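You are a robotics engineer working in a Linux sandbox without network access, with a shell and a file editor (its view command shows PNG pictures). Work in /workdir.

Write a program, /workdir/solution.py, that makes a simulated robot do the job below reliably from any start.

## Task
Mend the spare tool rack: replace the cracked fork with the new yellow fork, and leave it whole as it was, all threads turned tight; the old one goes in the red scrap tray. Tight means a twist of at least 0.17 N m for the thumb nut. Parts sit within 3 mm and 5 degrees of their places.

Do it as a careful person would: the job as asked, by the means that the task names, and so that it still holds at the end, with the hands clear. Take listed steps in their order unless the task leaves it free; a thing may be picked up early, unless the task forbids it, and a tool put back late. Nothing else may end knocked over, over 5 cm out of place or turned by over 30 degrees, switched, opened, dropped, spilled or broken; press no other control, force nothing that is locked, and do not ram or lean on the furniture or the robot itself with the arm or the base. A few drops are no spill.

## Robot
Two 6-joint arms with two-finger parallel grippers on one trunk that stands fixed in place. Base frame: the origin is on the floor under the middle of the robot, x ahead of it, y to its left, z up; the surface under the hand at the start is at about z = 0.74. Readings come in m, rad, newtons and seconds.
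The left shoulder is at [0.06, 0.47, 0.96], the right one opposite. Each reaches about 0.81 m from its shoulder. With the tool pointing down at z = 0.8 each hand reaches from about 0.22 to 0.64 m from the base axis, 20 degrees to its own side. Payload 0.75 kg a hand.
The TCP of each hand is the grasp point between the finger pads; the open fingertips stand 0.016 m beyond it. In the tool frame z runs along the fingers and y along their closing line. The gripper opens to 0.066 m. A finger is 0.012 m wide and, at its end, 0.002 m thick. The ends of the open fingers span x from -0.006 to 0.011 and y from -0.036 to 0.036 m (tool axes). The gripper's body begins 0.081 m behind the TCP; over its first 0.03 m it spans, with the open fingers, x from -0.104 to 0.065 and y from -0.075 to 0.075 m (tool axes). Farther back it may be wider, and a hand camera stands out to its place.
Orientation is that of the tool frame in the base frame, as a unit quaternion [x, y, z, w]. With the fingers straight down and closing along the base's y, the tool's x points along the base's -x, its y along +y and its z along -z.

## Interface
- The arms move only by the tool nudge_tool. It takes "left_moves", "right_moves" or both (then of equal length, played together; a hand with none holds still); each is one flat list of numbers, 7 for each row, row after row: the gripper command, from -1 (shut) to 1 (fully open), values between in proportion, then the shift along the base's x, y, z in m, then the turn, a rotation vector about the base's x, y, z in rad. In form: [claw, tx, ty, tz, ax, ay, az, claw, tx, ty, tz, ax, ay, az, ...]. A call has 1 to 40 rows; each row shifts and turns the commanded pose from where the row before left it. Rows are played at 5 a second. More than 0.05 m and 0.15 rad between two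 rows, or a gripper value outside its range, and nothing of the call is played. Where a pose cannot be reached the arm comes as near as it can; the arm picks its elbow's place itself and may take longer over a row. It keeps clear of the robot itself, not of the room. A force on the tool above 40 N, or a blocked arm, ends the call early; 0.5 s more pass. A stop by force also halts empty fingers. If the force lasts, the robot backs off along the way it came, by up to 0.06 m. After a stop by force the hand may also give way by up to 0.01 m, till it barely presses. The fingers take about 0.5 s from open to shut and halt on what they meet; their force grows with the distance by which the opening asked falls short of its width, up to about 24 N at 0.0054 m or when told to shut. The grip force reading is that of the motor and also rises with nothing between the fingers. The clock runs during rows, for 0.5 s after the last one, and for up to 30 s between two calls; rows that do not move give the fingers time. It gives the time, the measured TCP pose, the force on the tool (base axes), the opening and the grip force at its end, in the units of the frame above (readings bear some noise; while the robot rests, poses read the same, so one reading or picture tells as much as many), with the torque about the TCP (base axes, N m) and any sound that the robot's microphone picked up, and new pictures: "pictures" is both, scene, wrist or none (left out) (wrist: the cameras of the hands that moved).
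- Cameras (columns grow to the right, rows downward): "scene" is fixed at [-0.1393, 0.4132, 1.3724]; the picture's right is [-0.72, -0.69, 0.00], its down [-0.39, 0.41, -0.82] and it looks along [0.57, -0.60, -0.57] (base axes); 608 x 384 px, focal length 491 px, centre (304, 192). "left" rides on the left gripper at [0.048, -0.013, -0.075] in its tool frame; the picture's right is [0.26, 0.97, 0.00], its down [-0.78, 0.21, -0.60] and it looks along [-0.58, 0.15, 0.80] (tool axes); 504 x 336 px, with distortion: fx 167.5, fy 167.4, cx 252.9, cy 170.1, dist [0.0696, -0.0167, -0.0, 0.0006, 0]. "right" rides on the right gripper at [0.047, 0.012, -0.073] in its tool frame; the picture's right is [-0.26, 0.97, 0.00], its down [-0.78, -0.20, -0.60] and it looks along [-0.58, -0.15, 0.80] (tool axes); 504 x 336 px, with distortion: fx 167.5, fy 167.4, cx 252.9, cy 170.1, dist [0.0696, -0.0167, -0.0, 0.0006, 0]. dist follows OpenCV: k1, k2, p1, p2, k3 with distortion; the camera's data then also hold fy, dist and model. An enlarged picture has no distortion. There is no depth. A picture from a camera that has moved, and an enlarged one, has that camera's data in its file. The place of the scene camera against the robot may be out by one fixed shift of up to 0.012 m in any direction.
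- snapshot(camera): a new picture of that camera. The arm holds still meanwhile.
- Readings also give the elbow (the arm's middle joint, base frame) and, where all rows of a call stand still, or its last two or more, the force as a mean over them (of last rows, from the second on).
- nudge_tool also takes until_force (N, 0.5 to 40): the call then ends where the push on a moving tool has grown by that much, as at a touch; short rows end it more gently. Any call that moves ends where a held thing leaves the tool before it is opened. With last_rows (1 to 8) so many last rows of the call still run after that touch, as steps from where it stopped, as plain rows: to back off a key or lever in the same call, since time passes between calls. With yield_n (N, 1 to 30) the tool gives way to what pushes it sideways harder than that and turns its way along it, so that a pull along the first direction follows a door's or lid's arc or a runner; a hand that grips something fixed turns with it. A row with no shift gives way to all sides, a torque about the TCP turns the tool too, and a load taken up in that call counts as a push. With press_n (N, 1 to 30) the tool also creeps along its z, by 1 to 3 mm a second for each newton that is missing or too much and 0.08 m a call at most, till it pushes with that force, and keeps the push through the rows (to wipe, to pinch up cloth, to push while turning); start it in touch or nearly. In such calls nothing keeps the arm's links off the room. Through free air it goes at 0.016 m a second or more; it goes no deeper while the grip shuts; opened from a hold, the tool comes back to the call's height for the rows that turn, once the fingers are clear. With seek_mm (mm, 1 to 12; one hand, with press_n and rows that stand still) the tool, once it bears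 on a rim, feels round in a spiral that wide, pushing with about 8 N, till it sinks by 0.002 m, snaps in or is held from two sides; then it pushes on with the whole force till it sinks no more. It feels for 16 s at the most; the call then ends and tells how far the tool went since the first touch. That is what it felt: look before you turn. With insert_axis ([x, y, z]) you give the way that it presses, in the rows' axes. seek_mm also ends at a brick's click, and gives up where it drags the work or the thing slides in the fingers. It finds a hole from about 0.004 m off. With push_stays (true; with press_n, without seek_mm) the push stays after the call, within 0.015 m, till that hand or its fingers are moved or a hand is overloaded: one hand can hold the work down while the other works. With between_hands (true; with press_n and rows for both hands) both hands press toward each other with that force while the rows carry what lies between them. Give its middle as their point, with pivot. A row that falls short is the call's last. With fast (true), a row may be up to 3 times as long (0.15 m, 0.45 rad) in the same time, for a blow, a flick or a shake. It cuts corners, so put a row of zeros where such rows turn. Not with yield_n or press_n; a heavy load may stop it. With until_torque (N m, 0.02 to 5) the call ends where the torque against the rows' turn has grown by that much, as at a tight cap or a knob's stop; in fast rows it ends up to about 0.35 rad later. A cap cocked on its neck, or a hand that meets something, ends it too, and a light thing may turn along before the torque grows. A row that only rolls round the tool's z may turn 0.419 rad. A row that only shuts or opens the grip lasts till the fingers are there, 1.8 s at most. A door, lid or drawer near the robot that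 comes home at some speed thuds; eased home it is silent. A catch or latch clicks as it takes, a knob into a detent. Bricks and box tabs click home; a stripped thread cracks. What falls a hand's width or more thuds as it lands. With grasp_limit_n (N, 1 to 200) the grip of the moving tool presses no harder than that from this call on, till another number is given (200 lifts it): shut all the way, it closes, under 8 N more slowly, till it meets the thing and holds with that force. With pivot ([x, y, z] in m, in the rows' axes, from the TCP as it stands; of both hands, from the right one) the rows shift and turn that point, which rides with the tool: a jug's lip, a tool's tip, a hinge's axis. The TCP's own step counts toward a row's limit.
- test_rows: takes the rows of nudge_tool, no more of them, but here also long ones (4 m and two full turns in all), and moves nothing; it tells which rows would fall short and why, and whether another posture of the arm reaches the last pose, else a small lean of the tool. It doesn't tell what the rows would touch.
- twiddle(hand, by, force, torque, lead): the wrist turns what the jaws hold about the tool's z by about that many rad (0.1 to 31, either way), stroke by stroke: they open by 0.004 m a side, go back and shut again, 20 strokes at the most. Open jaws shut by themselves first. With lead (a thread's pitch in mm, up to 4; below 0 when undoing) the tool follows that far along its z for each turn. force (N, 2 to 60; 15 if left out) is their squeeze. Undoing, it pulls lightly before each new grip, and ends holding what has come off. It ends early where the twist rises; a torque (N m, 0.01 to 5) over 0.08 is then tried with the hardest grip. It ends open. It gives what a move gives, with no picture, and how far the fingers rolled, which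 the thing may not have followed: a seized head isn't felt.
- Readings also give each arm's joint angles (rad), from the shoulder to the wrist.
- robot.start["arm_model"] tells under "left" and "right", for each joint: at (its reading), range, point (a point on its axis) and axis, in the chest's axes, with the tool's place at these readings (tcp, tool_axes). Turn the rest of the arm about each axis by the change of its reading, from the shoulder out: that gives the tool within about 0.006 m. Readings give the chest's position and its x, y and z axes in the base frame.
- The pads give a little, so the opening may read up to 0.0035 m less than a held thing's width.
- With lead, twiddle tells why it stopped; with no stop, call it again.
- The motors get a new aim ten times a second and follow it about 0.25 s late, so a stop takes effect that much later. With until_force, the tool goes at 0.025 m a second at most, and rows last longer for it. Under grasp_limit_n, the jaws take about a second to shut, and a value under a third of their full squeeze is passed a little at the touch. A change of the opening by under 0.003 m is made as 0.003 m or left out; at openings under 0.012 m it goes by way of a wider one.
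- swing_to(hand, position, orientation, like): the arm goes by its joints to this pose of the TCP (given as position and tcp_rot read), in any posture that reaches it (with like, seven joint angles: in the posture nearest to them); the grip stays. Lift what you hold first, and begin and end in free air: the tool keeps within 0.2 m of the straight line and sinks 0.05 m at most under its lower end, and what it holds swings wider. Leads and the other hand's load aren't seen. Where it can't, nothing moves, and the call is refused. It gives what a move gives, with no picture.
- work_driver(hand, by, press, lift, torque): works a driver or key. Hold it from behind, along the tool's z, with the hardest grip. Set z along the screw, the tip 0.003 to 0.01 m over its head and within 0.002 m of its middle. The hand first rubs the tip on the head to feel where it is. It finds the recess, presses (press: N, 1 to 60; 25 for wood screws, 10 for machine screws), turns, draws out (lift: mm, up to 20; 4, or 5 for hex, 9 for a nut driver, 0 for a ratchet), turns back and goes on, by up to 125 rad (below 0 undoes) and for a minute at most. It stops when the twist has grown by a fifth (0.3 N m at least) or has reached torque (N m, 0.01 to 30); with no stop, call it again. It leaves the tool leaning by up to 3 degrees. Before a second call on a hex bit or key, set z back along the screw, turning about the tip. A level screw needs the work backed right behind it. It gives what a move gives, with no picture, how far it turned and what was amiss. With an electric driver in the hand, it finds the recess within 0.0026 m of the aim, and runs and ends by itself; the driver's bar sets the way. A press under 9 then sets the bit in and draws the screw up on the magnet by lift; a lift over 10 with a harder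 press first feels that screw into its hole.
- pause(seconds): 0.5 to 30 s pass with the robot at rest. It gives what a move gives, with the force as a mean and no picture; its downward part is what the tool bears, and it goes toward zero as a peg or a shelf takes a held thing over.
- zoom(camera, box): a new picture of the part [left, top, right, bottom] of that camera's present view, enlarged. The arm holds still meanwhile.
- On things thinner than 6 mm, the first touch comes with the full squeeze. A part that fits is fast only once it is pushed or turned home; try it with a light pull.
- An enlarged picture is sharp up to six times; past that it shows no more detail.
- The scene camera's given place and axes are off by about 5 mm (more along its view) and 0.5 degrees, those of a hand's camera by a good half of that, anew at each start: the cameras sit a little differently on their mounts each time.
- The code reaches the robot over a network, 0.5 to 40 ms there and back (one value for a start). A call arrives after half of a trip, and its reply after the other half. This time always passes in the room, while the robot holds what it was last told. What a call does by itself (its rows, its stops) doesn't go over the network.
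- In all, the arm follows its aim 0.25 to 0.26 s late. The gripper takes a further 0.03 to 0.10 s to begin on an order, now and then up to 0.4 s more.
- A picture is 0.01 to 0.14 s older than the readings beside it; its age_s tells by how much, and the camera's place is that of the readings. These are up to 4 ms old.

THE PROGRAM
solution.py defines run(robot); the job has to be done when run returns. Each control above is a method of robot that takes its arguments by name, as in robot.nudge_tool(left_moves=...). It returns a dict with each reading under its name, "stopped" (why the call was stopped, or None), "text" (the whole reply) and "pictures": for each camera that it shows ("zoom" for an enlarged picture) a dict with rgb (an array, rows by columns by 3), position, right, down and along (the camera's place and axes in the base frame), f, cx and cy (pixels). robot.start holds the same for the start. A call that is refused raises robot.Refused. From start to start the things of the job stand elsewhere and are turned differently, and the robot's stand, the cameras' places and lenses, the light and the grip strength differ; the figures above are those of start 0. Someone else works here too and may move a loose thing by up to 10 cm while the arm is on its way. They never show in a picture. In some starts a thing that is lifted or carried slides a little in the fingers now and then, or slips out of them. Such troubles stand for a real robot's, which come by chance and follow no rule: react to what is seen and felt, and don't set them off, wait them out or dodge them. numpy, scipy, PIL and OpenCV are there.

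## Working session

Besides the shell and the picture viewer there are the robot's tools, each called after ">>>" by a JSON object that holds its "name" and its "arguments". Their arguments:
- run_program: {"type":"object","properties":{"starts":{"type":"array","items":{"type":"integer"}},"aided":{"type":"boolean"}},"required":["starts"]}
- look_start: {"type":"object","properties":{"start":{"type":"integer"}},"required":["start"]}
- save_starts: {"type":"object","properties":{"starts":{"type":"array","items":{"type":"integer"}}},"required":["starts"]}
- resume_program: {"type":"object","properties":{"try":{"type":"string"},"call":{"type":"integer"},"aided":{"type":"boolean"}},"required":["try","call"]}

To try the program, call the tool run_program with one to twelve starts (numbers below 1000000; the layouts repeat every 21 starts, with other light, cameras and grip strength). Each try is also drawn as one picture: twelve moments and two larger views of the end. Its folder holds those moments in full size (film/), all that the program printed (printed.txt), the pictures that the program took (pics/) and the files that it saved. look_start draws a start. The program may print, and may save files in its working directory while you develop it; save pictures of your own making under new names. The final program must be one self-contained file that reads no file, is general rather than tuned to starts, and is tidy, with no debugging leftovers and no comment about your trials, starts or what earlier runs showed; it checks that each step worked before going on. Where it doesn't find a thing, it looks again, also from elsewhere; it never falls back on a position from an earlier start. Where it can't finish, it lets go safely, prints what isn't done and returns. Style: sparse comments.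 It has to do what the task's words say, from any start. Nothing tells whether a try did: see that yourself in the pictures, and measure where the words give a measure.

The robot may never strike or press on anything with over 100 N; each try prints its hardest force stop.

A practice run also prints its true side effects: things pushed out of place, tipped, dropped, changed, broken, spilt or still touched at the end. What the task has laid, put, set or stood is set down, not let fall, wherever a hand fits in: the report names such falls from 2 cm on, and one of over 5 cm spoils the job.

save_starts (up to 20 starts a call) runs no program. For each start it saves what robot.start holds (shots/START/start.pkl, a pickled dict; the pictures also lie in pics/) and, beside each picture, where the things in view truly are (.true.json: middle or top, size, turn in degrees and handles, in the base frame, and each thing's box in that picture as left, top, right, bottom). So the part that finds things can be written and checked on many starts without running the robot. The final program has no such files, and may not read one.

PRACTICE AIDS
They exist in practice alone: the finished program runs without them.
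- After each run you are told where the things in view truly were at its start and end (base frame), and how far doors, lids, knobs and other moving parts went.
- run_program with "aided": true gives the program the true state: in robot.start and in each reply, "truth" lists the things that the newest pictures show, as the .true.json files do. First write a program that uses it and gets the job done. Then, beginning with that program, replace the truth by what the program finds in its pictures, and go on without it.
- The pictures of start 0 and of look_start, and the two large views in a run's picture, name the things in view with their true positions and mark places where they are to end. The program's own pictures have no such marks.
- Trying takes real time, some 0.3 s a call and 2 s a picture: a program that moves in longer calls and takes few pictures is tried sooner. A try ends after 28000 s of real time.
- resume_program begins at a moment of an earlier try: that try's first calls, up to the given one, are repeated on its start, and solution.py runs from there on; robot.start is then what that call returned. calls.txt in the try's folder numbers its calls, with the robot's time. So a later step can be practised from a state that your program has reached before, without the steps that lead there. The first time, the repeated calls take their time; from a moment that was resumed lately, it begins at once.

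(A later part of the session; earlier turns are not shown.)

```bash
cd /workdir; head -32 runs/014_start1/printed.txt
```

```text
True
True
0.7380548144554936 0.692491630798661 0.0302 [-0.4  0.2  0.1] [0.1 0.1 0.2]
[-51.2  14.1  -0.4] [-0.  -0.   2.3]
[-86.1  -2.9 -26.8] [-2.1  0.7 -0.1] [ -2.1  68.2 -14.    3.3  -3.4  -2.2]
0.8788536691272252
0.8195602729340409
0.7945988055050637
   turned 0.0 [ 0. 22. 24.] 0
0 0 45 [-0.   0.5 -1.5]  end [-0.6  0.7  1.6] [ 0.3  0.2 -0.2] 0.0213 3.7   turned 55.0 [ 0. 22. 24.] 0
1 0 45 [-1.3  0.6 -1.8]  end [-0.6  0.7  2.1] [ 0.1  0.  -0.4] 0.0213 3.8   turned 92.0 [ 0. 22. 24.] 0
2 0 45 [-1.1  0.5 -2.7]  end [-0.1  0.8  1.3] [ 0.2  0.3 -0.1] 0.0213 3.8   turned 88.0 [ 0. 22. 25.] 0
3 0 45 [-0.9  0.3 -2.5]  end [-0.6  0.8  1.5] [0.2 0.1 0. ] 0.0213 3.8   turned 92.0 [ 0. 22. 25.] 0
4 0 60 [ 0.3  1.2 -1.8]  end [-0.2  1.6  2.1] [ 0.4  0.2 -0.3] 0.0213 4.6   turned 104.0 [ 0. 22. 25.] 0
5 0 60 [ 0.1  0.3 -1.8]  end [0.7 2.1 0.5] [ 0.2  0.2 -0. ] 0.0216 4.6   turned 133.0 [ 0. 22. 25.] 0
6 0 60 [-0.5  1.  -1.6]  end [1.  3.  2.5] [0.3 0.  0.4] 0.0213 4.6   turned 93.0 [ 0. 22. 26.] 0
7 0 60 [ 0.3  0.2 -1.9]  end [0.5 1.9 0.4] [ 0.3  0.2 -0.1] 0.0216 4.6   turned 132.0 [ 0. 22. 26.] 0
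8 18 0 [ 0.5 -1.5  1. ]  end [ 0.4  0.5 -0.1] [-0.   0.2 -0.1] 0.0211 2.3   turned 36.0 [ 0. 22. 26.] 0
9 18 0 [ 0.4 -2.   0.9]  end [ 0.5  0.4 -0.2] [ 0.3 -0.2 -0.2] 0.0211 2.4   turned 35.0 [ 0. 22. 26.] 0
10 18 0 [ 0.  -2.1  2. ]  end [1.1 0.5 1. ] [-0.  -0.1 -0. ] 0.02 2.4   turned 26.0 [ 0. 22. 26.] 0
11 15 35 [ 1.1 -2.   0.2]  end [-1.  -0.7 -3.9] [ 0.5  0.3 -0.5] 0.0213 4.1   turned 72.0 [ 0. 22. 27.] 0
12 15 35 [ 0.1 -2.6  0.4]  end [ 0.8  1.5 -1.5] [ 0.5 -0.1 -0.2] 0.0213 4.0   turned 91.0 [ 0. 22. 27.] 0
13 15 35 [-0.6 -2.9 -0.2]  end [ 0.9  1.4 -1.5] [ 0.7 -0.  -0.2] 0.0213 4.0   turned 90.0 [ 0. 22. 27.] 0
14 0 60 [-0.  -1.9  0.3]  end [1.  3.2 3.5] [ 0.3 -0.1  0.1] 0.0203 4.3   turned 101.0 [ 0. 22. 27.] 0
15 0 60 [-0.3 -0.9 -2.5]  end [1.  1.9 0.4] [0.5 0.  0.1] 0.0213 4.6   turned 134.0 [ 0. 22. 28.] 0
16 0 60 [ 0.9 -0.7 -3. ]  end [ 1.1  2.  -1. ] [ 0.7 -0.  -0.1] 0.0213 4.6   turned 135.0 [ 0. 22. 28.] 0
17 0 60 [ 0.5 -1.4 -2.2]  end [4.4 5.9 3. ] [ 0.7 -0.3  0. ] 0.0211 4.6   turned 87.0 [ 0. 22. 28.] 0
18 0 60 [ 0.5 -2.3 -2.3]  end [3.1 5.2 3.2] [ 0.4 -0.2  0.7] 0.0211 4.5   turned 91.0 [ 0. 22. 29.] 0
19 0 60 [ 1.  -1.3 -3.2]  end [3.7 5.6 2. ] [0.7 0.  0.4] 0.0213 4.7   turned 89.0 [ 0. 22. 29.] 0
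20 0 60 [ 0.8 -1.1 -3. ]  end [3.3 4.2 0.2] [0.7 0.  0.4] 0.0216 4.6   turned 90.0 [ 0. 22. 29.] 0
left hand: stopped in row 18 (left hand): the held thing left the tool; the commanded pose is now the measured one
21 0 60 [ 1.5 -2.3 -2.8]  end [10.4  8.5  2.8] [ 3.4 -1.1 -5.1] 0.0173 5.3   turned 43.0 [ 0. 22. 29.] 0
```

```bash
cd /workdir; ls; ls src runs; wc -l src/*.py
```

```text
build.py
mont.py
pics
runs
shots
solution.py
src
start0
truths.txt
runs:
002_start20
003_start0
004_start10
004_start14
005_start0
006_start0
007_start0
007_start7
008_start7
009_start1
010_start1
011_start0
011_start7
012_start1
013_start1
014_start1

src:
arm.py
dbg.py
eye.py
head.py
kin.py
model.py
vis.py
  139 src/arm.py
   26 src/dbg.py
  117 src/eye.py
   29 src/head.py
   30 src/kin.py
   58 src/model.py
  268 src/vis.py
  667 total
```

```bash
cd /workdir; cat src/vis.py
```

```text
import cv2
import numpy as np
from scipy.ndimage import map_coordinates
from scipy.spatial import ConvexHull
from scipy.spatial.transform import Rotation as Rot

MM = 0.001
UNKNOWN, YELLOW, ORANGE, BRASS, DARK, WHITE, STEEL, TABLE, FINGER, RED = range(10)
# Look of each material: yellowness, log brightness, and how far that brightness can be trusted.
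LOOKS = np.array([[.2, 0, 0], [1.05, .5, .7], [.95, .2, .6], [1., -.1, .5], [.05, -.9, 1], [0, .5, .8],
                  [.2, -.1, .4], [.35, 0, .8], [.05, -1.4, 1], [.6, -.1, .5]])


def pose(R=None, p=(0, 0, 0)):
    T = np.eye(4)
    T[:3, 3] = p
    if R is not None:
        T[:3, :3] = R
    return T


def shift(x=0., y=0., z=0.):
    return pose(None, (x, y, z))


def turn(x=0., y=0., z=0.):
    return pose(cv2.Rodrigues(np.array([x, y, z], float))[0])


def twist(v):
    return pose(turn(*v[3:])[:3, :3], v[:3])


def untwist(T):
    return np.r_[T[:3, 3], Rot.from_matrix(T[:3, :3]).as_rotvec()]


def inv(T):
    return pose(T[:3, :3].T, -T[:3, :3].T @ T[:3, 3])


def apply(T, P):
    return np.asarray(P) @ T[:3, :3].T + T[:3, 3]


def spread_of(*sigmas):
    return np.diag(np.square(sigmas))


class Mesh:
    """Closed surface of flat faces, wound anticlockwise as seen from outside; given in mm."""

    def __init__(self, verts, faces, look, trust=1.):
        self.verts, self.faces, self.look, self.trust = np.array(verts, float) * MM, faces, look, trust
        self.centres = np.array([self.verts[f].mean(0) for f in faces])
        n = np.array([np.cross(self.verts[f], self.verts[np.roll(f, -1)]).sum(0) for f in faces])
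        self.normals = n / np.linalg.norm(n, axis=1)[:, None]
        owner = {(a, b): k for k, f in enumerate(faces) for a, b in zip(f, np.roll(f, -1))}
        self.edges = np.array([(a, b, k, owner[b, a]) for (a, b), k in owner.items() if (b, a) in owner])


def loft(rings, look, trust=1.):
    n, m = len(rings[0]), len(rings)
    faces = [list(range(n))[::-1], list(range(n * (m - 1), n * m))]
    faces += [[j * n + i, j * n + (i + 1) % n, (j + 1) * n + (i + 1) % n, (j + 1) * n + i]
              for j in range(m - 1) for i in range(n)]
    return Mesh(np.concatenate(rings), faces, look, trust)


def prism(outline, z0, z1, look, trust=1.):
    return loft([[(x, y, z) for x, y in outline] for z in (z0, z1)], look, trust)


def box(x0, x1, y0, y1, z0, z1, look, trust=1.):
    return prism([(x0, y0), (x1, y0), (x1, y1), (x0, y1)], z0, z1, look, trust)


def lathe(profile, look, trust=1., n=20, at=(0, 0)):
    a = np.arange(n) * 2 * np.pi / n
    return loft([np.c_[at[0] + r * np.cos(a), at[1] + r * np.sin(a), np.full(n, z)] for r, z in profile], look, trust)


def hull(points, look, trust=1.):
    P = np.array(points, float)
    H = ConvexHull(P)
    faces = [list(f if np.cross(P[f[1]] - P[f[0]], P[f[2]] - P[f[0]]) @ e[:3] > 0 else f[::-1])
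             for f, e in zip(H.simplices, H.equations)]
    return Mesh(P, faces, look, trust)


class View:
    """An undistorted picture with the camera's reported pose."""

    def __init__(self, pic):
        self.rgb, self.f = np.asarray(pic['rgb']), pic['f']
        self.c = np.array([pic['cx'], pic['cy']]) - .5
        if pic.get('dist') is not None:
            K = np.array([[self.f, 0, self.c[0]], [0, pic.get('fy', self.f), self.c[1]], [0, 0, 1]])
            new = np.array([[self.f, 0, self.c[0]], [0, self.f, self.c[1]], [0, 0, 1]])
            self.rgb = cv2.undistort(self.rgb, K, np.array(pic['dist'], float), None, new)
        axes = np.array([pic['right'], pic['down'], pic['along']], float).T
        self.T = pose(Rot.from_matrix(axes).as_matrix(), pic['position'])
        self.h, self.w = self.rgb.shape[:2]
        im = cv2.GaussianBlur(self.rgb.astype(np.float32), (0, 0), .8)
        light = im.mean(2) + 14
        self.yellow = ((im[..., 0] + im[..., 1]) / 2 - im[..., 2]) / light
        self.bright = np.log(light)

    def project(self, P):
        return self.f * P[..., :2] / np.maximum(P[..., 2:], 1e-3) + self.c

    def inside(self, uv, margin=2):
        return (uv > margin).all(-1) & (uv < (self.w - 1 - margin, self.h - 1 - margin)).all(-1)


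def render(view, items):
    """Index and inverse depth of the nearest of the (mesh, pose in the camera) items at each pixel."""
    index = np.full((view.h, view.w), -1, np.int16)
    near = np.zeros((view.h, view.w), np.float32)
    xs, ys = (np.arange(view.w) - view.c[0]) / view.f, (np.arange(view.h) - view.c[1]) / view.f
    for k, (mesh, T) in enumerate(items):
        P = apply(T, mesh.verts)
        uv = view.project(P)
        if P[:, 2].max() < .01 or (uv.max(0) < 0).any() or (uv.min(0) > (view.w, view.h)).any():
            continue
        N = mesh.normals @ T[:3, :3].T
        d = (N * apply(T, mesh.centres)).sum(1)
        for j in np.flatnonzero(d < -1e-6):
            Q = P[mesh.faces[j]]
            if Q[:, 2].min() < .008:
                Q = clip_near(Q, .008)
                if len(Q) < 3:
                    continue
            q = view.project(Q)
            x0, y0 = np.maximum(np.floor(q.min(0)).astype(int), 0)
            x1, y1 = np.minimum(np.ceil(q.max(0)).astype(int) + 1, (view.w, view.h))
            if x1 <= x0 or y1 <= y0:
                continue
            mask = np.zeros((y1 - y0, x1 - x0), np.uint8)
            cv2.fillPoly(mask, [np.round((q - (x0, y0)) * 16).astype(np.int32)], 1, shift=4)
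            w = (N[j, 0] * xs[None, x0:x1] + N[j, 1] * ys[y0:y1, None] + N[j, 2]) / d[j]
            w = np.clip(w, 1 / Q[:, 2].max(), 1 / Q[:, 2].min())
            win = (mask > 0) & (w > near[y0:y1, x0:x1])
            near[y0:y1, x0:x1][win] = w[win]
            index[y0:y1, x0:x1][win] = k
    return index, near


def clip_near(Q, z):
    out = []
    for a, b in zip(Q, np.roll(Q, -1, 0)):
        if a[2] >= z:
            out.append(a)
        if (a[2] >= z) != (b[2] >= z):
            out.append(a + (b - a) * (z - a[2]) / (b[2] - a[2]))
    return np.array(out)


def outline(view, items, count, spacing=4.):
    """Visible outline points of the first count items: place, tangent, expected contrast, trust, item."""
    index, near = render(view, items)
    looks = np.array([m.look for m, _ in items] + [UNKNOWN])
    hidden = cv2.dilate((looks[index] == FINGER).astype(np.uint8), np.ones((9, 9), np.uint8)) > 0
    rows = []
    for k, (mesh, T) in enumerate(items[:count]):
        if mesh.trust <= 0 or not (index == k).any():
            continue
        P = apply(T, mesh.verts)
        front = ((mesh.normals @ T[:3, :3].T) * apply(T, mesh.centres)).sum(1) < 0
        e = mesh.edges[front[mesh.edges[:, 2]] & ~front[mesh.edges[:, 3]]]
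        e = e[np.minimum(P[e[:, 0], 2], P[e[:, 1], 2]) > .008]
        A, B = P[e[:, 0]], P[e[:, 1]]
        length = np.minimum(np.linalg.norm(view.project(A) - view.project(B), axis=1), 2000)
        n = np.diff(np.r_[0, np.round(np.cumsum(length) / spacing)]).astype(int)
        if not n.sum():
            continue
        i = np.repeat(np.arange(len(e)), n)
        t = np.concatenate([(np.arange(m) + .5) / m for m in n if m])[:, None]
        X = 1 / ((1 - t) / A[i, 2:] + t / B[i, 2:]) * ((1 - t) * A[i] / A[i, 2:] + t * B[i] / B[i, 2:])
        D = (B - A)[i] / np.linalg.norm((B - A)[i], axis=1)[:, None]
        uv, normal = image_line(view, X, D)
        ok = view.inside(uv, 5)
        X, D, uv, normal = X[ok], D[ok], uv[ok], normal[ok]
        at = lambda image, s: image[tuple(np.round(uv + s * normal).astype(int).T[::-1])]
        ok = (at(index, -1.5) == k) & (at(index, 2.2) != k) & (at(near, 2.2) < 1 / (X[:, 2] * (1 - 5 / view.f)))
        ok &= looks[at(index, 2.2)] != mesh.look
        ok &= at(near, -1.5) < 1 / (X[:, 2] * (1 - 20 / view.f))
        if mesh.look != FINGER:
            ok &= ~at(hidden, 0)
        outer = LOOKS[looks[at(index, 2.2)]]
        contrast = LOOKS[mesh.look, :2] - outer[:, :2]
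        contrast[:, 1] *= .7 * np.minimum(LOOKS[mesh.look, 2], outer[:, 2])
        if mesh.look in (FINGER, DARK):
            contrast[outer[:, 2] == 0] = (0, -.6)
        ok &= np.linalg.norm(contrast, axis=1) > .25
        rows.append(np.c_[X, D, contrast, np.full(len(X), mesh.trust), np.full(len(X), k)][ok])
    return np.concatenate(rows) if rows else np.zeros((0, 10))


def image_line(view, X, D):
    uv = view.project(X)
    t = view.project(X + 1e-4 * D) - uv
    t /= np.linalg.norm(t, axis=1)[:, None] + 1e-12
    return uv, np.c_[-t[:, 1], t[:, 0]]


def edge_scores(view, uv, normal, contrast, reach):
    s = np.arange(-reach - 1, reach + 2.)
    along = np.c_[normal[:, 1], -normal[:, 0]]
    pts = uv[:, None, None] + s[None, :, None, None] * normal[:, None, None] \
        + np.array([-1.5, 0, 1.5])[None, None, :, None] * along[:, None, None]
    grid = [pts[..., 1], pts[..., 0]]
    unit = contrast / np.linalg.norm(contrast, axis=1)[:, None]
    line = sum(w * unit[:, i:i + 1] * map_coordinates(im, grid, order=1, mode='nearest').mean(2)
               for i, (w, im) in enumerate(((1, view.yellow), (.7, view.bright))))
    return s[1:-1], line[:, :-2] - line[:, 2:]


def find_edges(view, uv, normal, contrast, reach):
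    s, score = edge_scores(view, uv, normal, contrast, reach)
    peak = (score[:, 1:-1] >= score[:, :-2]) & (score[:, 1:-1] >= score[:, 2:])
    j = 1 + np.argmax(peak * np.minimum(score[:, 1:-1], .35) * np.exp(-.5 * (s[1:-1] / (.8 * reach)) ** 2), 1)
    a, b, c = (score[np.arange(len(j)), j + o] for o in (-1, 0, 1))
    ok = (b >= a) & (b >= c) & (b > .06)
    return s[j] + np.clip(.5 * (a - c) / np.minimum(a - 2 * b + c, -1e-6), -.5, .5), ok * np.clip(b / .2, 0, 1)


def fit(views, parts, T, spread, others=(), reaches=(12, 6, 3), pivot=None):
    """Refine the pose T of a rigid group of (mesh, pose) parts, seen in (view, camera pose) pairs.

    spread is the prior's covariance about the pivot. Returns the pose, the share of the outline that lies
    on an edge, and the covariance that is left."""
    pivot = np.eye(4) if pivot is None else pivot
    prior, G = T @ pivot, T @ pivot
    W = np.linalg.inv(spread)
    H, share = W, 0.
    for reach in reaches:
        seen = []
        for view, C in views:
            items = [(m, inv(C) @ G @ inv(pivot) @ L) for m, L in parts] + [(m, inv(C) @ L) for m, L in others]
            o = outline(view, items, len(parts))
            back = inv(G) @ C
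            if len(o):
                seen.append((view, C, apply(back, o[:, :3]), o[:, 3:6] @ back[:3, :3].T, o[:, 6:8], o[:, 8]))
        if not seen:
            break
        for _ in range(2):
            found = []
            for view, C, X, D, contrast, trust in seen:
                A = inv(C) @ G
                uv, normal = image_line(view, apply(A, X), D @ A[:3, :3].T)
                s, w = find_edges(view, uv, normal, contrast, reach)
                found.append((uv + s[:, None] * normal, normal, w * trust))
            for width in (1., .6, .4, .4):
                H, g, hits, total = W.copy(), -W @ untwist(inv(prior) @ G), 0., 0.
                for (view, C, X, _, _, trust), (target, normal, w) in zip(seen, found):
                    A = inv(C) @ G
                    P = apply(A, X)
                    r = ((target - view.project(P)) * normal).sum(1)
                    dP = view.f / P[:, 2:] * np.c_[normal, -(normal * P[:, :2]).sum(1) / P[:, 2]] @ A[:3, :3]
                    J = np.c_[dP, np.cross(X, dP)]
                    weight = w / (1 + (r / (width * reach * .5)) ** 2) ** 2 / 2.5 ** 2
                    H += J.T @ (J * weight[:, None])
                    g += J.T @ (weight * r)
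                    hits, total = hits + (trust * (w > 0) * (abs(r) < 1.5)).sum(), total + trust.sum()
                G = G @ twist(np.linalg.solve(H, g))
                share = hits / total
    return twist(untwist(G @ inv(pivot))), share, np.linalg.inv(H)
```

```bash
cd /workdir; cat src/model.py src/arm.py
```

```text
from vis import *

# Rack frame: origin between the studs of the middle fork on the rail's top, x to the back, z up.
PITCH, STUD_Y, SEAT_X, RAIL_HEIGHT = .1085, .022, -.057, .105
FORK_H, STRIP_H, NUT_H = .009, .008, .014


def fork_mesh(look):
    arc = [(-57 + 19 * np.cos(a), 19 * np.sin(a)) for a in np.linspace(np.pi / 2, .39, 6)]
    half = [(25, 32), (-62, 31.9), (-80, 31.4), (-98, 30.3), (-99.7, 28.5), (-99.7, 24), (-98, 22.3),
            (-74.5, 16.1), (-62, 18.9)] + arc + [(-28, 6.1)]
    return prism(half + [(x, -y) for x, y in half[::-1]], 0, 9, look)


FORK, OLD_FORK = fork_mesh(YELLOW), fork_mesh(ORANGE)
STRIP = box(-9, 9, -31, 31, 0, 8, DARK, .7)
NUT = lathe([(6, 0), (6, 1.8), (11.1, 1.81), (11.2, 14)], BRASS, .7)
STUD = lathe([(2.8, 0), (2.8, 24), (1, 28)], STEEL, 0, 10)
RAIL = box(-33, 25, -154, 154, -99, 0, WHITE, .3)
BASE = box(-37.5, 32, -179, 179, -105, -99, DARK, .3)
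HOLDER = [lathe([(15.4, 12), (8.6, 60)], STEEL, .3),
          lathe([(23, 9), (23, 12)], STEEL, .3),
          lathe([(18, -2), (18, 9)], STEEL, 0),
          lathe([(23, -5), (23, -2)], STEEL, 0),
          lathe([(12, -15), (12, -5)], STEEL, 0),
          lathe([(8, 60.5), (7.8, 64.6), (4, 64.61), (4, 74.5), (5.7, 76), (5.7, 79.3), (4, 81.6)], DARK, .5, 12),
          lathe([(17, -42), (17, -20)], DARK, .3),
          lathe([(5, -75), (5, -42)], BRASS, 0, 8)]
TABLE_TOP = box(-190, 60, -500, 380, -115, -105, TABLE, 0)


def station(y, fork=FORK, strip=True, nuts=(-1, 1), holder=True):
    parts = [(STUD, shift(0, y + s * STUD_Y)) for s in (-1, 1) if s not in nuts]
    parts += [(NUT, shift(0, y + s * STUD_Y, FORK_H + STRIP_H)) for s in nuts]
    parts += [(fork, shift(0, y))] if fork else []
    parts += [(STRIP, shift(0, y, FORK_H))] if strip else []
    return parts + ([(m, shift(SEAT_X, y)) for m in HOLDER] if holder else [])


def rack_parts(**middle):
    return station(0, **middle) + station(PITCH) + station(-PITCH) + [(m, np.eye(4)) for m in (RAIL, BASE, TABLE_TOP)]


def finger_meshes(s):
    flip = lambda ring: [(x, s * y, z) for x, y, z in ring[::s]]
    tip = loft([flip([(-13.1, 3, -14), (13.4, 3, -14), (13.4, 15.9, -14), (-6, 14, -14)]),
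                flip([(-2.1, 0, 15.9), (7.7, 0, 16), (7.7, 1.95, 16), (-2.1, 1.95, 15.9)])], FINGER)
    neck = [(-12.5, 3.3, -13), (13, 3.3, -13), (13, 15, -13), (-25, 6, -50), (17, 6, -38), (17, 27, -38), (-20, 25, -50)]
    root = [(-22, 6, -50), (-22, 26, -50)] + [(x, y, z) for x, z in ((18, -35), (28, -42), (28, -52), (20, -82), (-16, -82))
                                              for y in (4, 27)]
    return [tip] + [hull(flip(part), FINGER, 0) for part in (neck, root)]


FINGERS = {s: finger_meshes(s) for s in (-1, 1)}


def fingers(width):
    return [(m, shift(-.003, s * width / 2, -.016)) for s in (-1, 1) for m in FINGERS[s]]
import numpy as np
from scipy.spatial.transform import Rotation as Rot
from vis import *

UPPER, FOREARM, HAND = np.array([.06, 0, .3]), .3, .1997
LIMITS = np.array([[-3.0, 3.0], [-1.75, 1.17], [.36, 3.05], [-2.9, 2.9], [.15, 2.12], [-3.0, 3.0]])
STIFFNESS = np.array([43, 265, 227, 78, 37, 10.4])
LEVERS = np.array([.55, .55, .4, .2, .2, .05])
WRIST_TO_TOOL = turn(y=np.pi / 2)
OPEN = .066


class Trouble(Exception):
    pass


def between(A, B, t):
    v = Rot.from_matrix(B[:3, :3] @ A[:3, :3].T).as_rotvec()
    return pose(turn(*t * v)[:3, :3] @ A[:3, :3], A[:3, 3] + t * (B[:3, 3] - A[:3, 3]))


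def gap(A, B):
    d = untwist(inv(A) @ B)
    return np.linalg.norm(d[:3]), np.linalg.norm(d[3:])


class Chain:
    def __init__(self, name):
        self.name, self.sign = name, -1 if name == 'left' else 1
        self.shoulder = np.array([.06, -.47 * self.sign, .96])

    def frames(self, q):
        s = self.sign
        steps = [turn(y=q[1]), shift(*UPPER) @ turn(y=q[2] - np.pi / 2), shift(FOREARM) @ turn(x=s * q[3]),
                 turn(y=q[4]), turn(x=s * q[5])]
        out = [pose(None, self.shoulder) @ turn(z=s * q[0])]
        for step in steps:
            out.append(out[-1] @ step)
        return out

    def fk(self, q):
        return self.frames(q)[-1] @ shift(HAND) @ WRIST_TO_TOOL

    def torques(self, q, force, reach=HAND):
        """Joint torques of a force (base axes) that acts this far from the wrist."""
        F, s = self.frames(q), self.sign
        axes = [s * F[0][:3, 2], F[1][:3, 1], F[2][:3, 1], s * F[3][:3, 0], F[4][:3, 1], s * F[5][:3, 0]]
        return (np.cross(apply(F[5], (reach, 0, 0)) - np.array(F)[:, :3, 3], force) * axes).sum(1)

    def solve(self, T):
        v = T[:3, 3] - HAND * T[:3, 2] - self.shoulder
        upper, offset = np.linalg.norm(UPPER), np.arctan2(UPPER[0], UPPER[2])
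        bend = np.arccos(np.clip((v @ v - upper ** 2 - FOREARM ** 2) / (2 * upper * FOREARM), -1, 1))
        rise = np.arctan2(v[2], np.hypot(*v[:2])) \
            + np.arctan2(FOREARM * np.sin(bend), upper + FOREARM * np.cos(bend))
        waist, lean, elbow = np.arctan2(v[1], v[0]), np.pi / 2 - rise - offset, bend + offset
        A = (inv(turn(z=waist) @ turn(y=lean + elbow - np.pi / 2)) @ T @ inv(WRIST_TO_TOOL))[:3, :3]
        return np.array([self.sign * waist, lean, elbow, self.sign * np.arctan2(A[1, 0], -A[2, 0]),
                         np.arccos(np.clip(A[0, 0], -1, 1)), self.sign * np.arctan2(A[0, 1], A[0, 2])])


class Arm(Chain):
    """Steers an arm by its joints, making up for their sag and friction."""

    def __init__(self, rig, name):
        super().__init__(name)
        self.rig, self.claw, self.load = rig, 1., 0.
        self.trim = np.zeros((2, 6))
        self.note(rig.robot.start)
        self.cmd = self.q.copy()

    def note(self, reply):
        get = lambda key: reply[f'{self.name}_{key}']
        self.read = pose(Rot.from_quat(get('tcp_rot')).as_matrix(), get('position'))
        self.q, self.width, self.force = self.solve(self.read), get('width'), np.array(get('ft_force'))
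        self.torque = np.array(get('torque'))

    def lag(self, q, way):
        """How far each joint stays beyond its command when it goes up (1), down (-1) or stands (0)."""
        lever = self.torques(q, (0, 0, -1), .1)
        middle = MM * (np.array([0, -2, 7, 0, 0, 0]) + np.array([0, 53, 0, 60, 30, 0]) * lever)
        half = MM * (np.array([2.3, 5, 9, 4, 5.5, 4.5]) + np.array([0, 30, 0, 0, 0, 0]) * abs(lever))
        weight = self.torques(q, (0, 0, -self.load)) / STIFFNESS
        return middle + weight - way * half + (1 + way) / 2 * self.trim[0] + (1 - way) / 2 * self.trim[1]

    def swing(self, q):
        T = self.fk(q)
        self.rig.call('swing_to', hand=self.name, position=T[:3, 3].tolist(), like=np.insert(q, 2, 0).tolist(),
                      orientation=Rot.from_matrix(T[:3, :3]).as_quat().tolist())
        self.cmd = q.copy()

    def play(self, steps, **options):
        """Play (joint command, opening) steps; False if the robot stopped early."""
        rows, last = [], self.fk(self.cmd)
        for q, width in steps:
            T = self.fk(q)
            d, a = T[:3, 3] - last[:3, 3], Rot.from_matrix(T[:3, :3] @ last[:3, :3].T).as_rotvec()
            n = int(max(np.linalg.norm(d) / .048, np.linalg.norm(a) / .145)) + 1
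            self.claw = self.claw if width is None else float(np.clip(2 * width / OPEN - 1, -1, 1))
            rows += [([self.claw, *np.round(d / n, 7), *np.round(a / n, 7)], q)] * n
            last = T
        for k in range(0, len(rows), 40):
            flat = [float(x) for row, _ in rows[k:k + 40] for x in row]
            reply = self.rig.call('nudge_tool', **{self.name + '_moves': flat}, pictures='none', **options)
            self.cmd = rows[k:k + 40][-1][1].copy()
            if reply['stopped']:
                print(f'{self.name} hand: {reply["stopped"]}')
                self.swing(self.q - self.lag(self.q, 0))
                return False
        return True

    def steps(self, path, force=(0, 0, 0), slack=.0003):
        """Commands that take the joints along a path, and the way each joint last went."""
        out, q, way = [], self.q, np.zeros(6)
        for k, aim in enumerate(path):
            ahead = path[min(k + 2, len(path) - 1)] - q
            new = np.where((abs(ahead) * LEVERS > slack) | (way * ahead > 0), np.sign(ahead), 0)
            push = self.torques(aim, force) / STIFFNESS
            if k == 0:
                out.append((q - self.lag(q, new) + push, None))
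            way, q = new, np.where(new * (aim - q) > 0, aim, q)
            out.append((q - self.lag(q, way) + push, None))
        return out, way

    def follow(self, path, rest=2, learn=0., force=(0, 0, 0), slack=.0003, width=None, **options):
        steps, way = self.steps(path, force, slack)
        first = [] if width is None else [(self.cmd, width)]
        done = self.play(first + steps + steps[-1:] * rest, **options)
        if done:
            miss = np.clip(self.q - path[-1], -.012, .012)
            self.trim += learn * miss * [way > 0, way < 0]
        return done

    def grip(self, width, **options):
        self.play([(self.cmd, width)], **options)
        return self.width

    def relax(self):
        self.play([(self.q - self.lag(self.q, 0), None)])
```

```bash
cd /workdir; cat src/eye.py src/head.py build.py; cat src/dbg.py
```

```text
from arm import *
from model import *

WIDE, TIPS = (60, 10, 444, 266), (170, 90, 340, 203)
TIP = shift(.003, 0, .016)
# What the motors' readings may be off by: the rack's pose, the joints' zeros, their give, and a local rest.
DOUBT = np.array([.01] * 3 + [.005, .005, .03] + [.03] * 6 + [.01, .05, .03, .03] + [.0006] * 3 + [.002] * 3)


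def tool(p, azimuth=0, tilt=0):
    """Pose of the fingertips at p, the hand leaning by tilt toward -x turned by azimuth (degrees)."""
    return pose(None, p) @ turn(z=np.radians(azimuth)) @ turn(y=np.pi - np.radians(tilt))


class Hand(Arm):
    """An arm that learns from its camera where its fingertips truly are in the rack's frame."""

    def __init__(self, rig, name):
        super().__init__(rig, name)
        self.camera = inv(self.read) @ View(rig.robot.start['pictures'][name]).T
        self.mount, self.base = inv(TIP) @ self.camera, np.eye(4)
        self.x, self.P, self.seen_at = np.zeros(len(DOUBT)), np.diag(DOUBT ** 2), self.q

    def tip_at(self, q, x=None):
        x = self.x if x is None else x
        give = np.r_[0, x[12:16], 0] * self.torques(q, (0, 0, -1), .1)
        return twist(x[:6]) @ self.base @ self.fk(q + x[6:12] + give) @ TIP @ twist(x[16:] * self.nearness(q))

    def nearness(self, q):
        return np.exp(-np.sum(np.square(q - self.seen_at)) / .3)

    @property
    def tip(self):
        return self.tip_at(self.q)

    def joints(self, T):
        """The joint readings that put the fingertips at T, or None."""
        aim = inv(twist(self.x[:6]) @ self.base)
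        exact = self.solve(aim @ T @ inv(TIP))
        q = exact - self.x[6:12]
        for _ in range(2):
            q = q + exact - self.solve(aim @ self.tip_at(q) @ inv(TIP))
        ok = (q > LIMITS[:, 0]).all() and (q < LIMITS[:, 1]).all() and exact[2] > LIMITS[2, 0]
        return q if ok else None

    def path(self, poses):
        out = [self.joints(T) for T in poses]
        if any(q is None for q in out):
            raise Trouble('a pose is out of reach')
        return out

    def line(self, T, step=.02, start=None):
        start = self.tip if start is None else start
        d, a = gap(start, T)
        n = int(max(d / step, a / (6 * step))) + 1
        return [between(start, T, (k + 1) / n) for k in range(n)]

    def move(self, T, step=.02, **options):
        return self.follow(self.path(self.line(T, step)), **options)

    def settle(self, T, tolerance=.0008, point=(0, 0, 0), tries=6):
        """Move to T in free air until a point of the hand is within the tolerance."""
        miss = lambda: np.linalg.norm(apply(self.tip, point) - apply(T, point))
        for _ in range(tries):
            if miss() < tolerance and gap(self.tip, T)[1] < .012:
                break
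            self.move(T, .006 if miss() < .03 else .02, learn=.5 if miss() < .03 else 0, slack=tolerance / 2)
        return miss()

    def look(self, box=WIDE):
        view = View(self.rig.robot.zoom(camera=self.name, box=list(box))['pictures']['zoom'])
        self.read = view.T @ inv(self.camera)
        self.q = self.solve(self.read)
        return view

    def calibrate(self):
        view, parts = self.look(TIPS), fingers(self.width)
        along = self.mount[:3, 2]
        for seed in (0, .006, -.006, .012, -.012):
            K, share, _ = fit([(view, self.mount)], parts, pose(None, seed * along), spread_of(*[.005] * 3, *[.003] * 3),
                              reaches=(36, 24, 12, 6, 3, 3), pivot=self.mount)
            if share > .8:
                self.mount = inv(K) @ self.mount
                return True
        return False

    def locate(self, parts, held=(), view=None, least=.55):
        """Correct the hand's own pose by a picture of the rack; returns how well the picture fitted."""
        self.view = view = view or self.look()
        keep = np.r_[np.ones(16), np.full(6, .9 * self.nearness(self.q))]
        self.x, self.P = self.x * keep, self.P * np.outer(keep, keep) + np.diag((1 - keep ** 2) * DOUBT ** 2)
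        self.seen_at = self.q
        T = self.tip
        J = np.array([untwist(inv(T) @ self.tip_at(self.q, self.x + 1e-5 * e)) / 1e-5 for e in np.eye(len(DOUBT))]).T
        S = J @ self.P @ J.T
        others = [(m, T @ L) for m, L in fingers(self.width) + list(held)]
        doubt = np.sqrt(np.trace(S[:3, :3]) + .1 ** 2 * np.trace(S[3:, 3:]))
        for reaches in [(10, 5, 3)] * int(doubt < .003) + [(30, 20, 12, 6, 3), (50, 36, 24, 16, 10, 6, 3)]:
            G, share, left = fit([(view, T @ self.mount)], parts, np.eye(4), S, others, reaches, T)
            if share > least:
                gain = self.P @ J.T @ np.linalg.inv(S)
                self.x = self.x + gain @ untwist(inv(T) @ inv(G) @ T)
                self.P = self.P - gain @ (S - left) @ gain.T
                break
        return share


class Rig:
    def __init__(self, robot):
        self.robot = robot
        self.hands = [Hand(self, name) for name in ('left', 'right')]

    def call(self, control, **arguments):
        self.reply = getattr(self.robot, control)(**arguments)
        for hand in self.hands:
            hand.note(self.reply)
        return self.reply
import pickle, time
np.set_printoptions(precision=1, suppress=True, linewidth=170)
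def fmt(T):
    v=untwist(T); return '%s %s'%(v[:3]*1000, np.degrees(v[3:]))
def off(a,T):
    return '%s %s'%((a.tip[:3,3]-T[:3,3])*1000, np.degrees(untwist(a.tip@inv(T))[3:]))
def truerack(robot):
    f=[t for t in robot.start['truth'] if t['name']=='cracked fork'][0]
    return pose(None,f['centre'])@turn(z=np.radians(f['yaw']-90))@shift(.018,0,-.004)
def things(robot,rack,name,y=0,cam='left',r=.04):
    out=[]
    for t in robot.snapshot(camera=cam).get('truth',[]):
        c=apply(inv(rack),t['centre'])
        if name in t['name'] and abs(c[1]-y)<r: out.append('%s yaw %s tilt %s'%(c*1000,t['yaw'],t['tilt']))
    return out
def begin(robot):
    rack=truerack(robot); rig=Rig(robot)
    for a in rig.hands:
        a.base=inv(rack); a.swing(a.solve(tool((.3,-.3*a.sign,1.05)))); print(a.calibrate())
    return rack,rig
def take_holder(rig,a):
    parts=rack_parts(fork=OLD_FORK); az=30*a.sign
    T=tool((-.16,-.03*a.sign,.12),az,40); a.move(T); a.locate(parts)
    G=tool((-.057,0,.021),az,45)@shift(z=.004)
    T=G@shift(z=-.05); a.move(T,width=.05); s=a.locate(parts); a.settle(G@shift(z=-.02),.002); s2=a.locate(parts); a.settle(G); print(s,s2,a.grip(0),off(a,G))
    G=a.tip; a.load=4.5; back=a.base[:3,:3].T@[-1,0,0]
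    a.move(shift(-.025)@G,.004,force=4*back); print(off(a,G))
    a.move(shift(-.085)@G,.006); print(off(a,G),(a.q-a.cmd+0-a.lag(a.q,0))*1000)
    a.move(shift(-.1,-.15*a.sign,0)@G); a.relax()
import sys,re
local=('vis','model','kin','arm','eye','plan','job','find')
out=[];imports=[]
for f in sys.argv[1:]:
    s=open(f if '/' in f else f'src/{f}.py').read()
    keep=[]
    for l in s.split('\n'):
        m=re.match(r'from (\w+) import \*',l)
        if m and m.group(1) in local: continue
        if re.match(r'(import|from) ',l):
            if l not in imports: imports.append(l)
            continue
        keep.append(l)
    out.append('\n'.join(keep).strip('\n'))
imports.sort(key=lambda l:(l.startswith('from'),l))
open('solution.py','w').write('\n'.join(imports)+'\n\n'+'\n\n\n'.join(out)+'\n')
import json
from model import *
def load(f):
    f=f.replace('.png','')
    c=json.load(open(f+'.json')); c['rgb']=cv2.imread(f+'.png')[...,::-1].copy(); return View(c)
def overlay(view,C,items,scale=2,alltrust=True):
    its=[(m,inv(C)@L) for m,L in items]
    tr=[m.trust for m,_ in its]
    if alltrust:
        for m,_ in its: m.trust=1
    lk=LOOKS.copy()
    o=outline(view,its,len(its),2.5)
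    index,_=render(view,its)
    for (m,_),t in zip(its,tr): m.trust=t
    im=cv2.resize(view.rgb[...,::-1],None,fx=scale,fy=scale,interpolation=cv2.INTER_CUBIC).copy()
    for (m,T) in its:
        pass
    e=np.argwhere((index[:-1,:-1]!=index[1:,:-1])|(index[:-1,:-1]!=index[:-1,1:]))[::3]
    for v,u in e: im[min(int((v+1)*scale),im.shape[0]-1),min(int((u+1)*scale),im.shape[1]-1)]=(255,0,255)
    for u,v in (view.project(o[:,:3])+.5)*scale: cv2.circle(im,(int(u),int(v)),1 if scale>1.5 else 0,(255,255,0),-1)
    return im
def grid(ims,cols,out='pics/a.png'):
    h=max(i.shape[0] for i in ims);w=max(i.shape[1] for i in ims)
    W=np.zeros((h*((len(ims)+cols-1)//cols),w*min(cols,len(ims)),3),np.uint8)
    for k,i in enumerate(ims): W[k//cols*h:k//cols*h+i.shape[0],k%cols*w:k%cols*w+i.shape[1]]=i
    cv2.imwrite(out,W)
```

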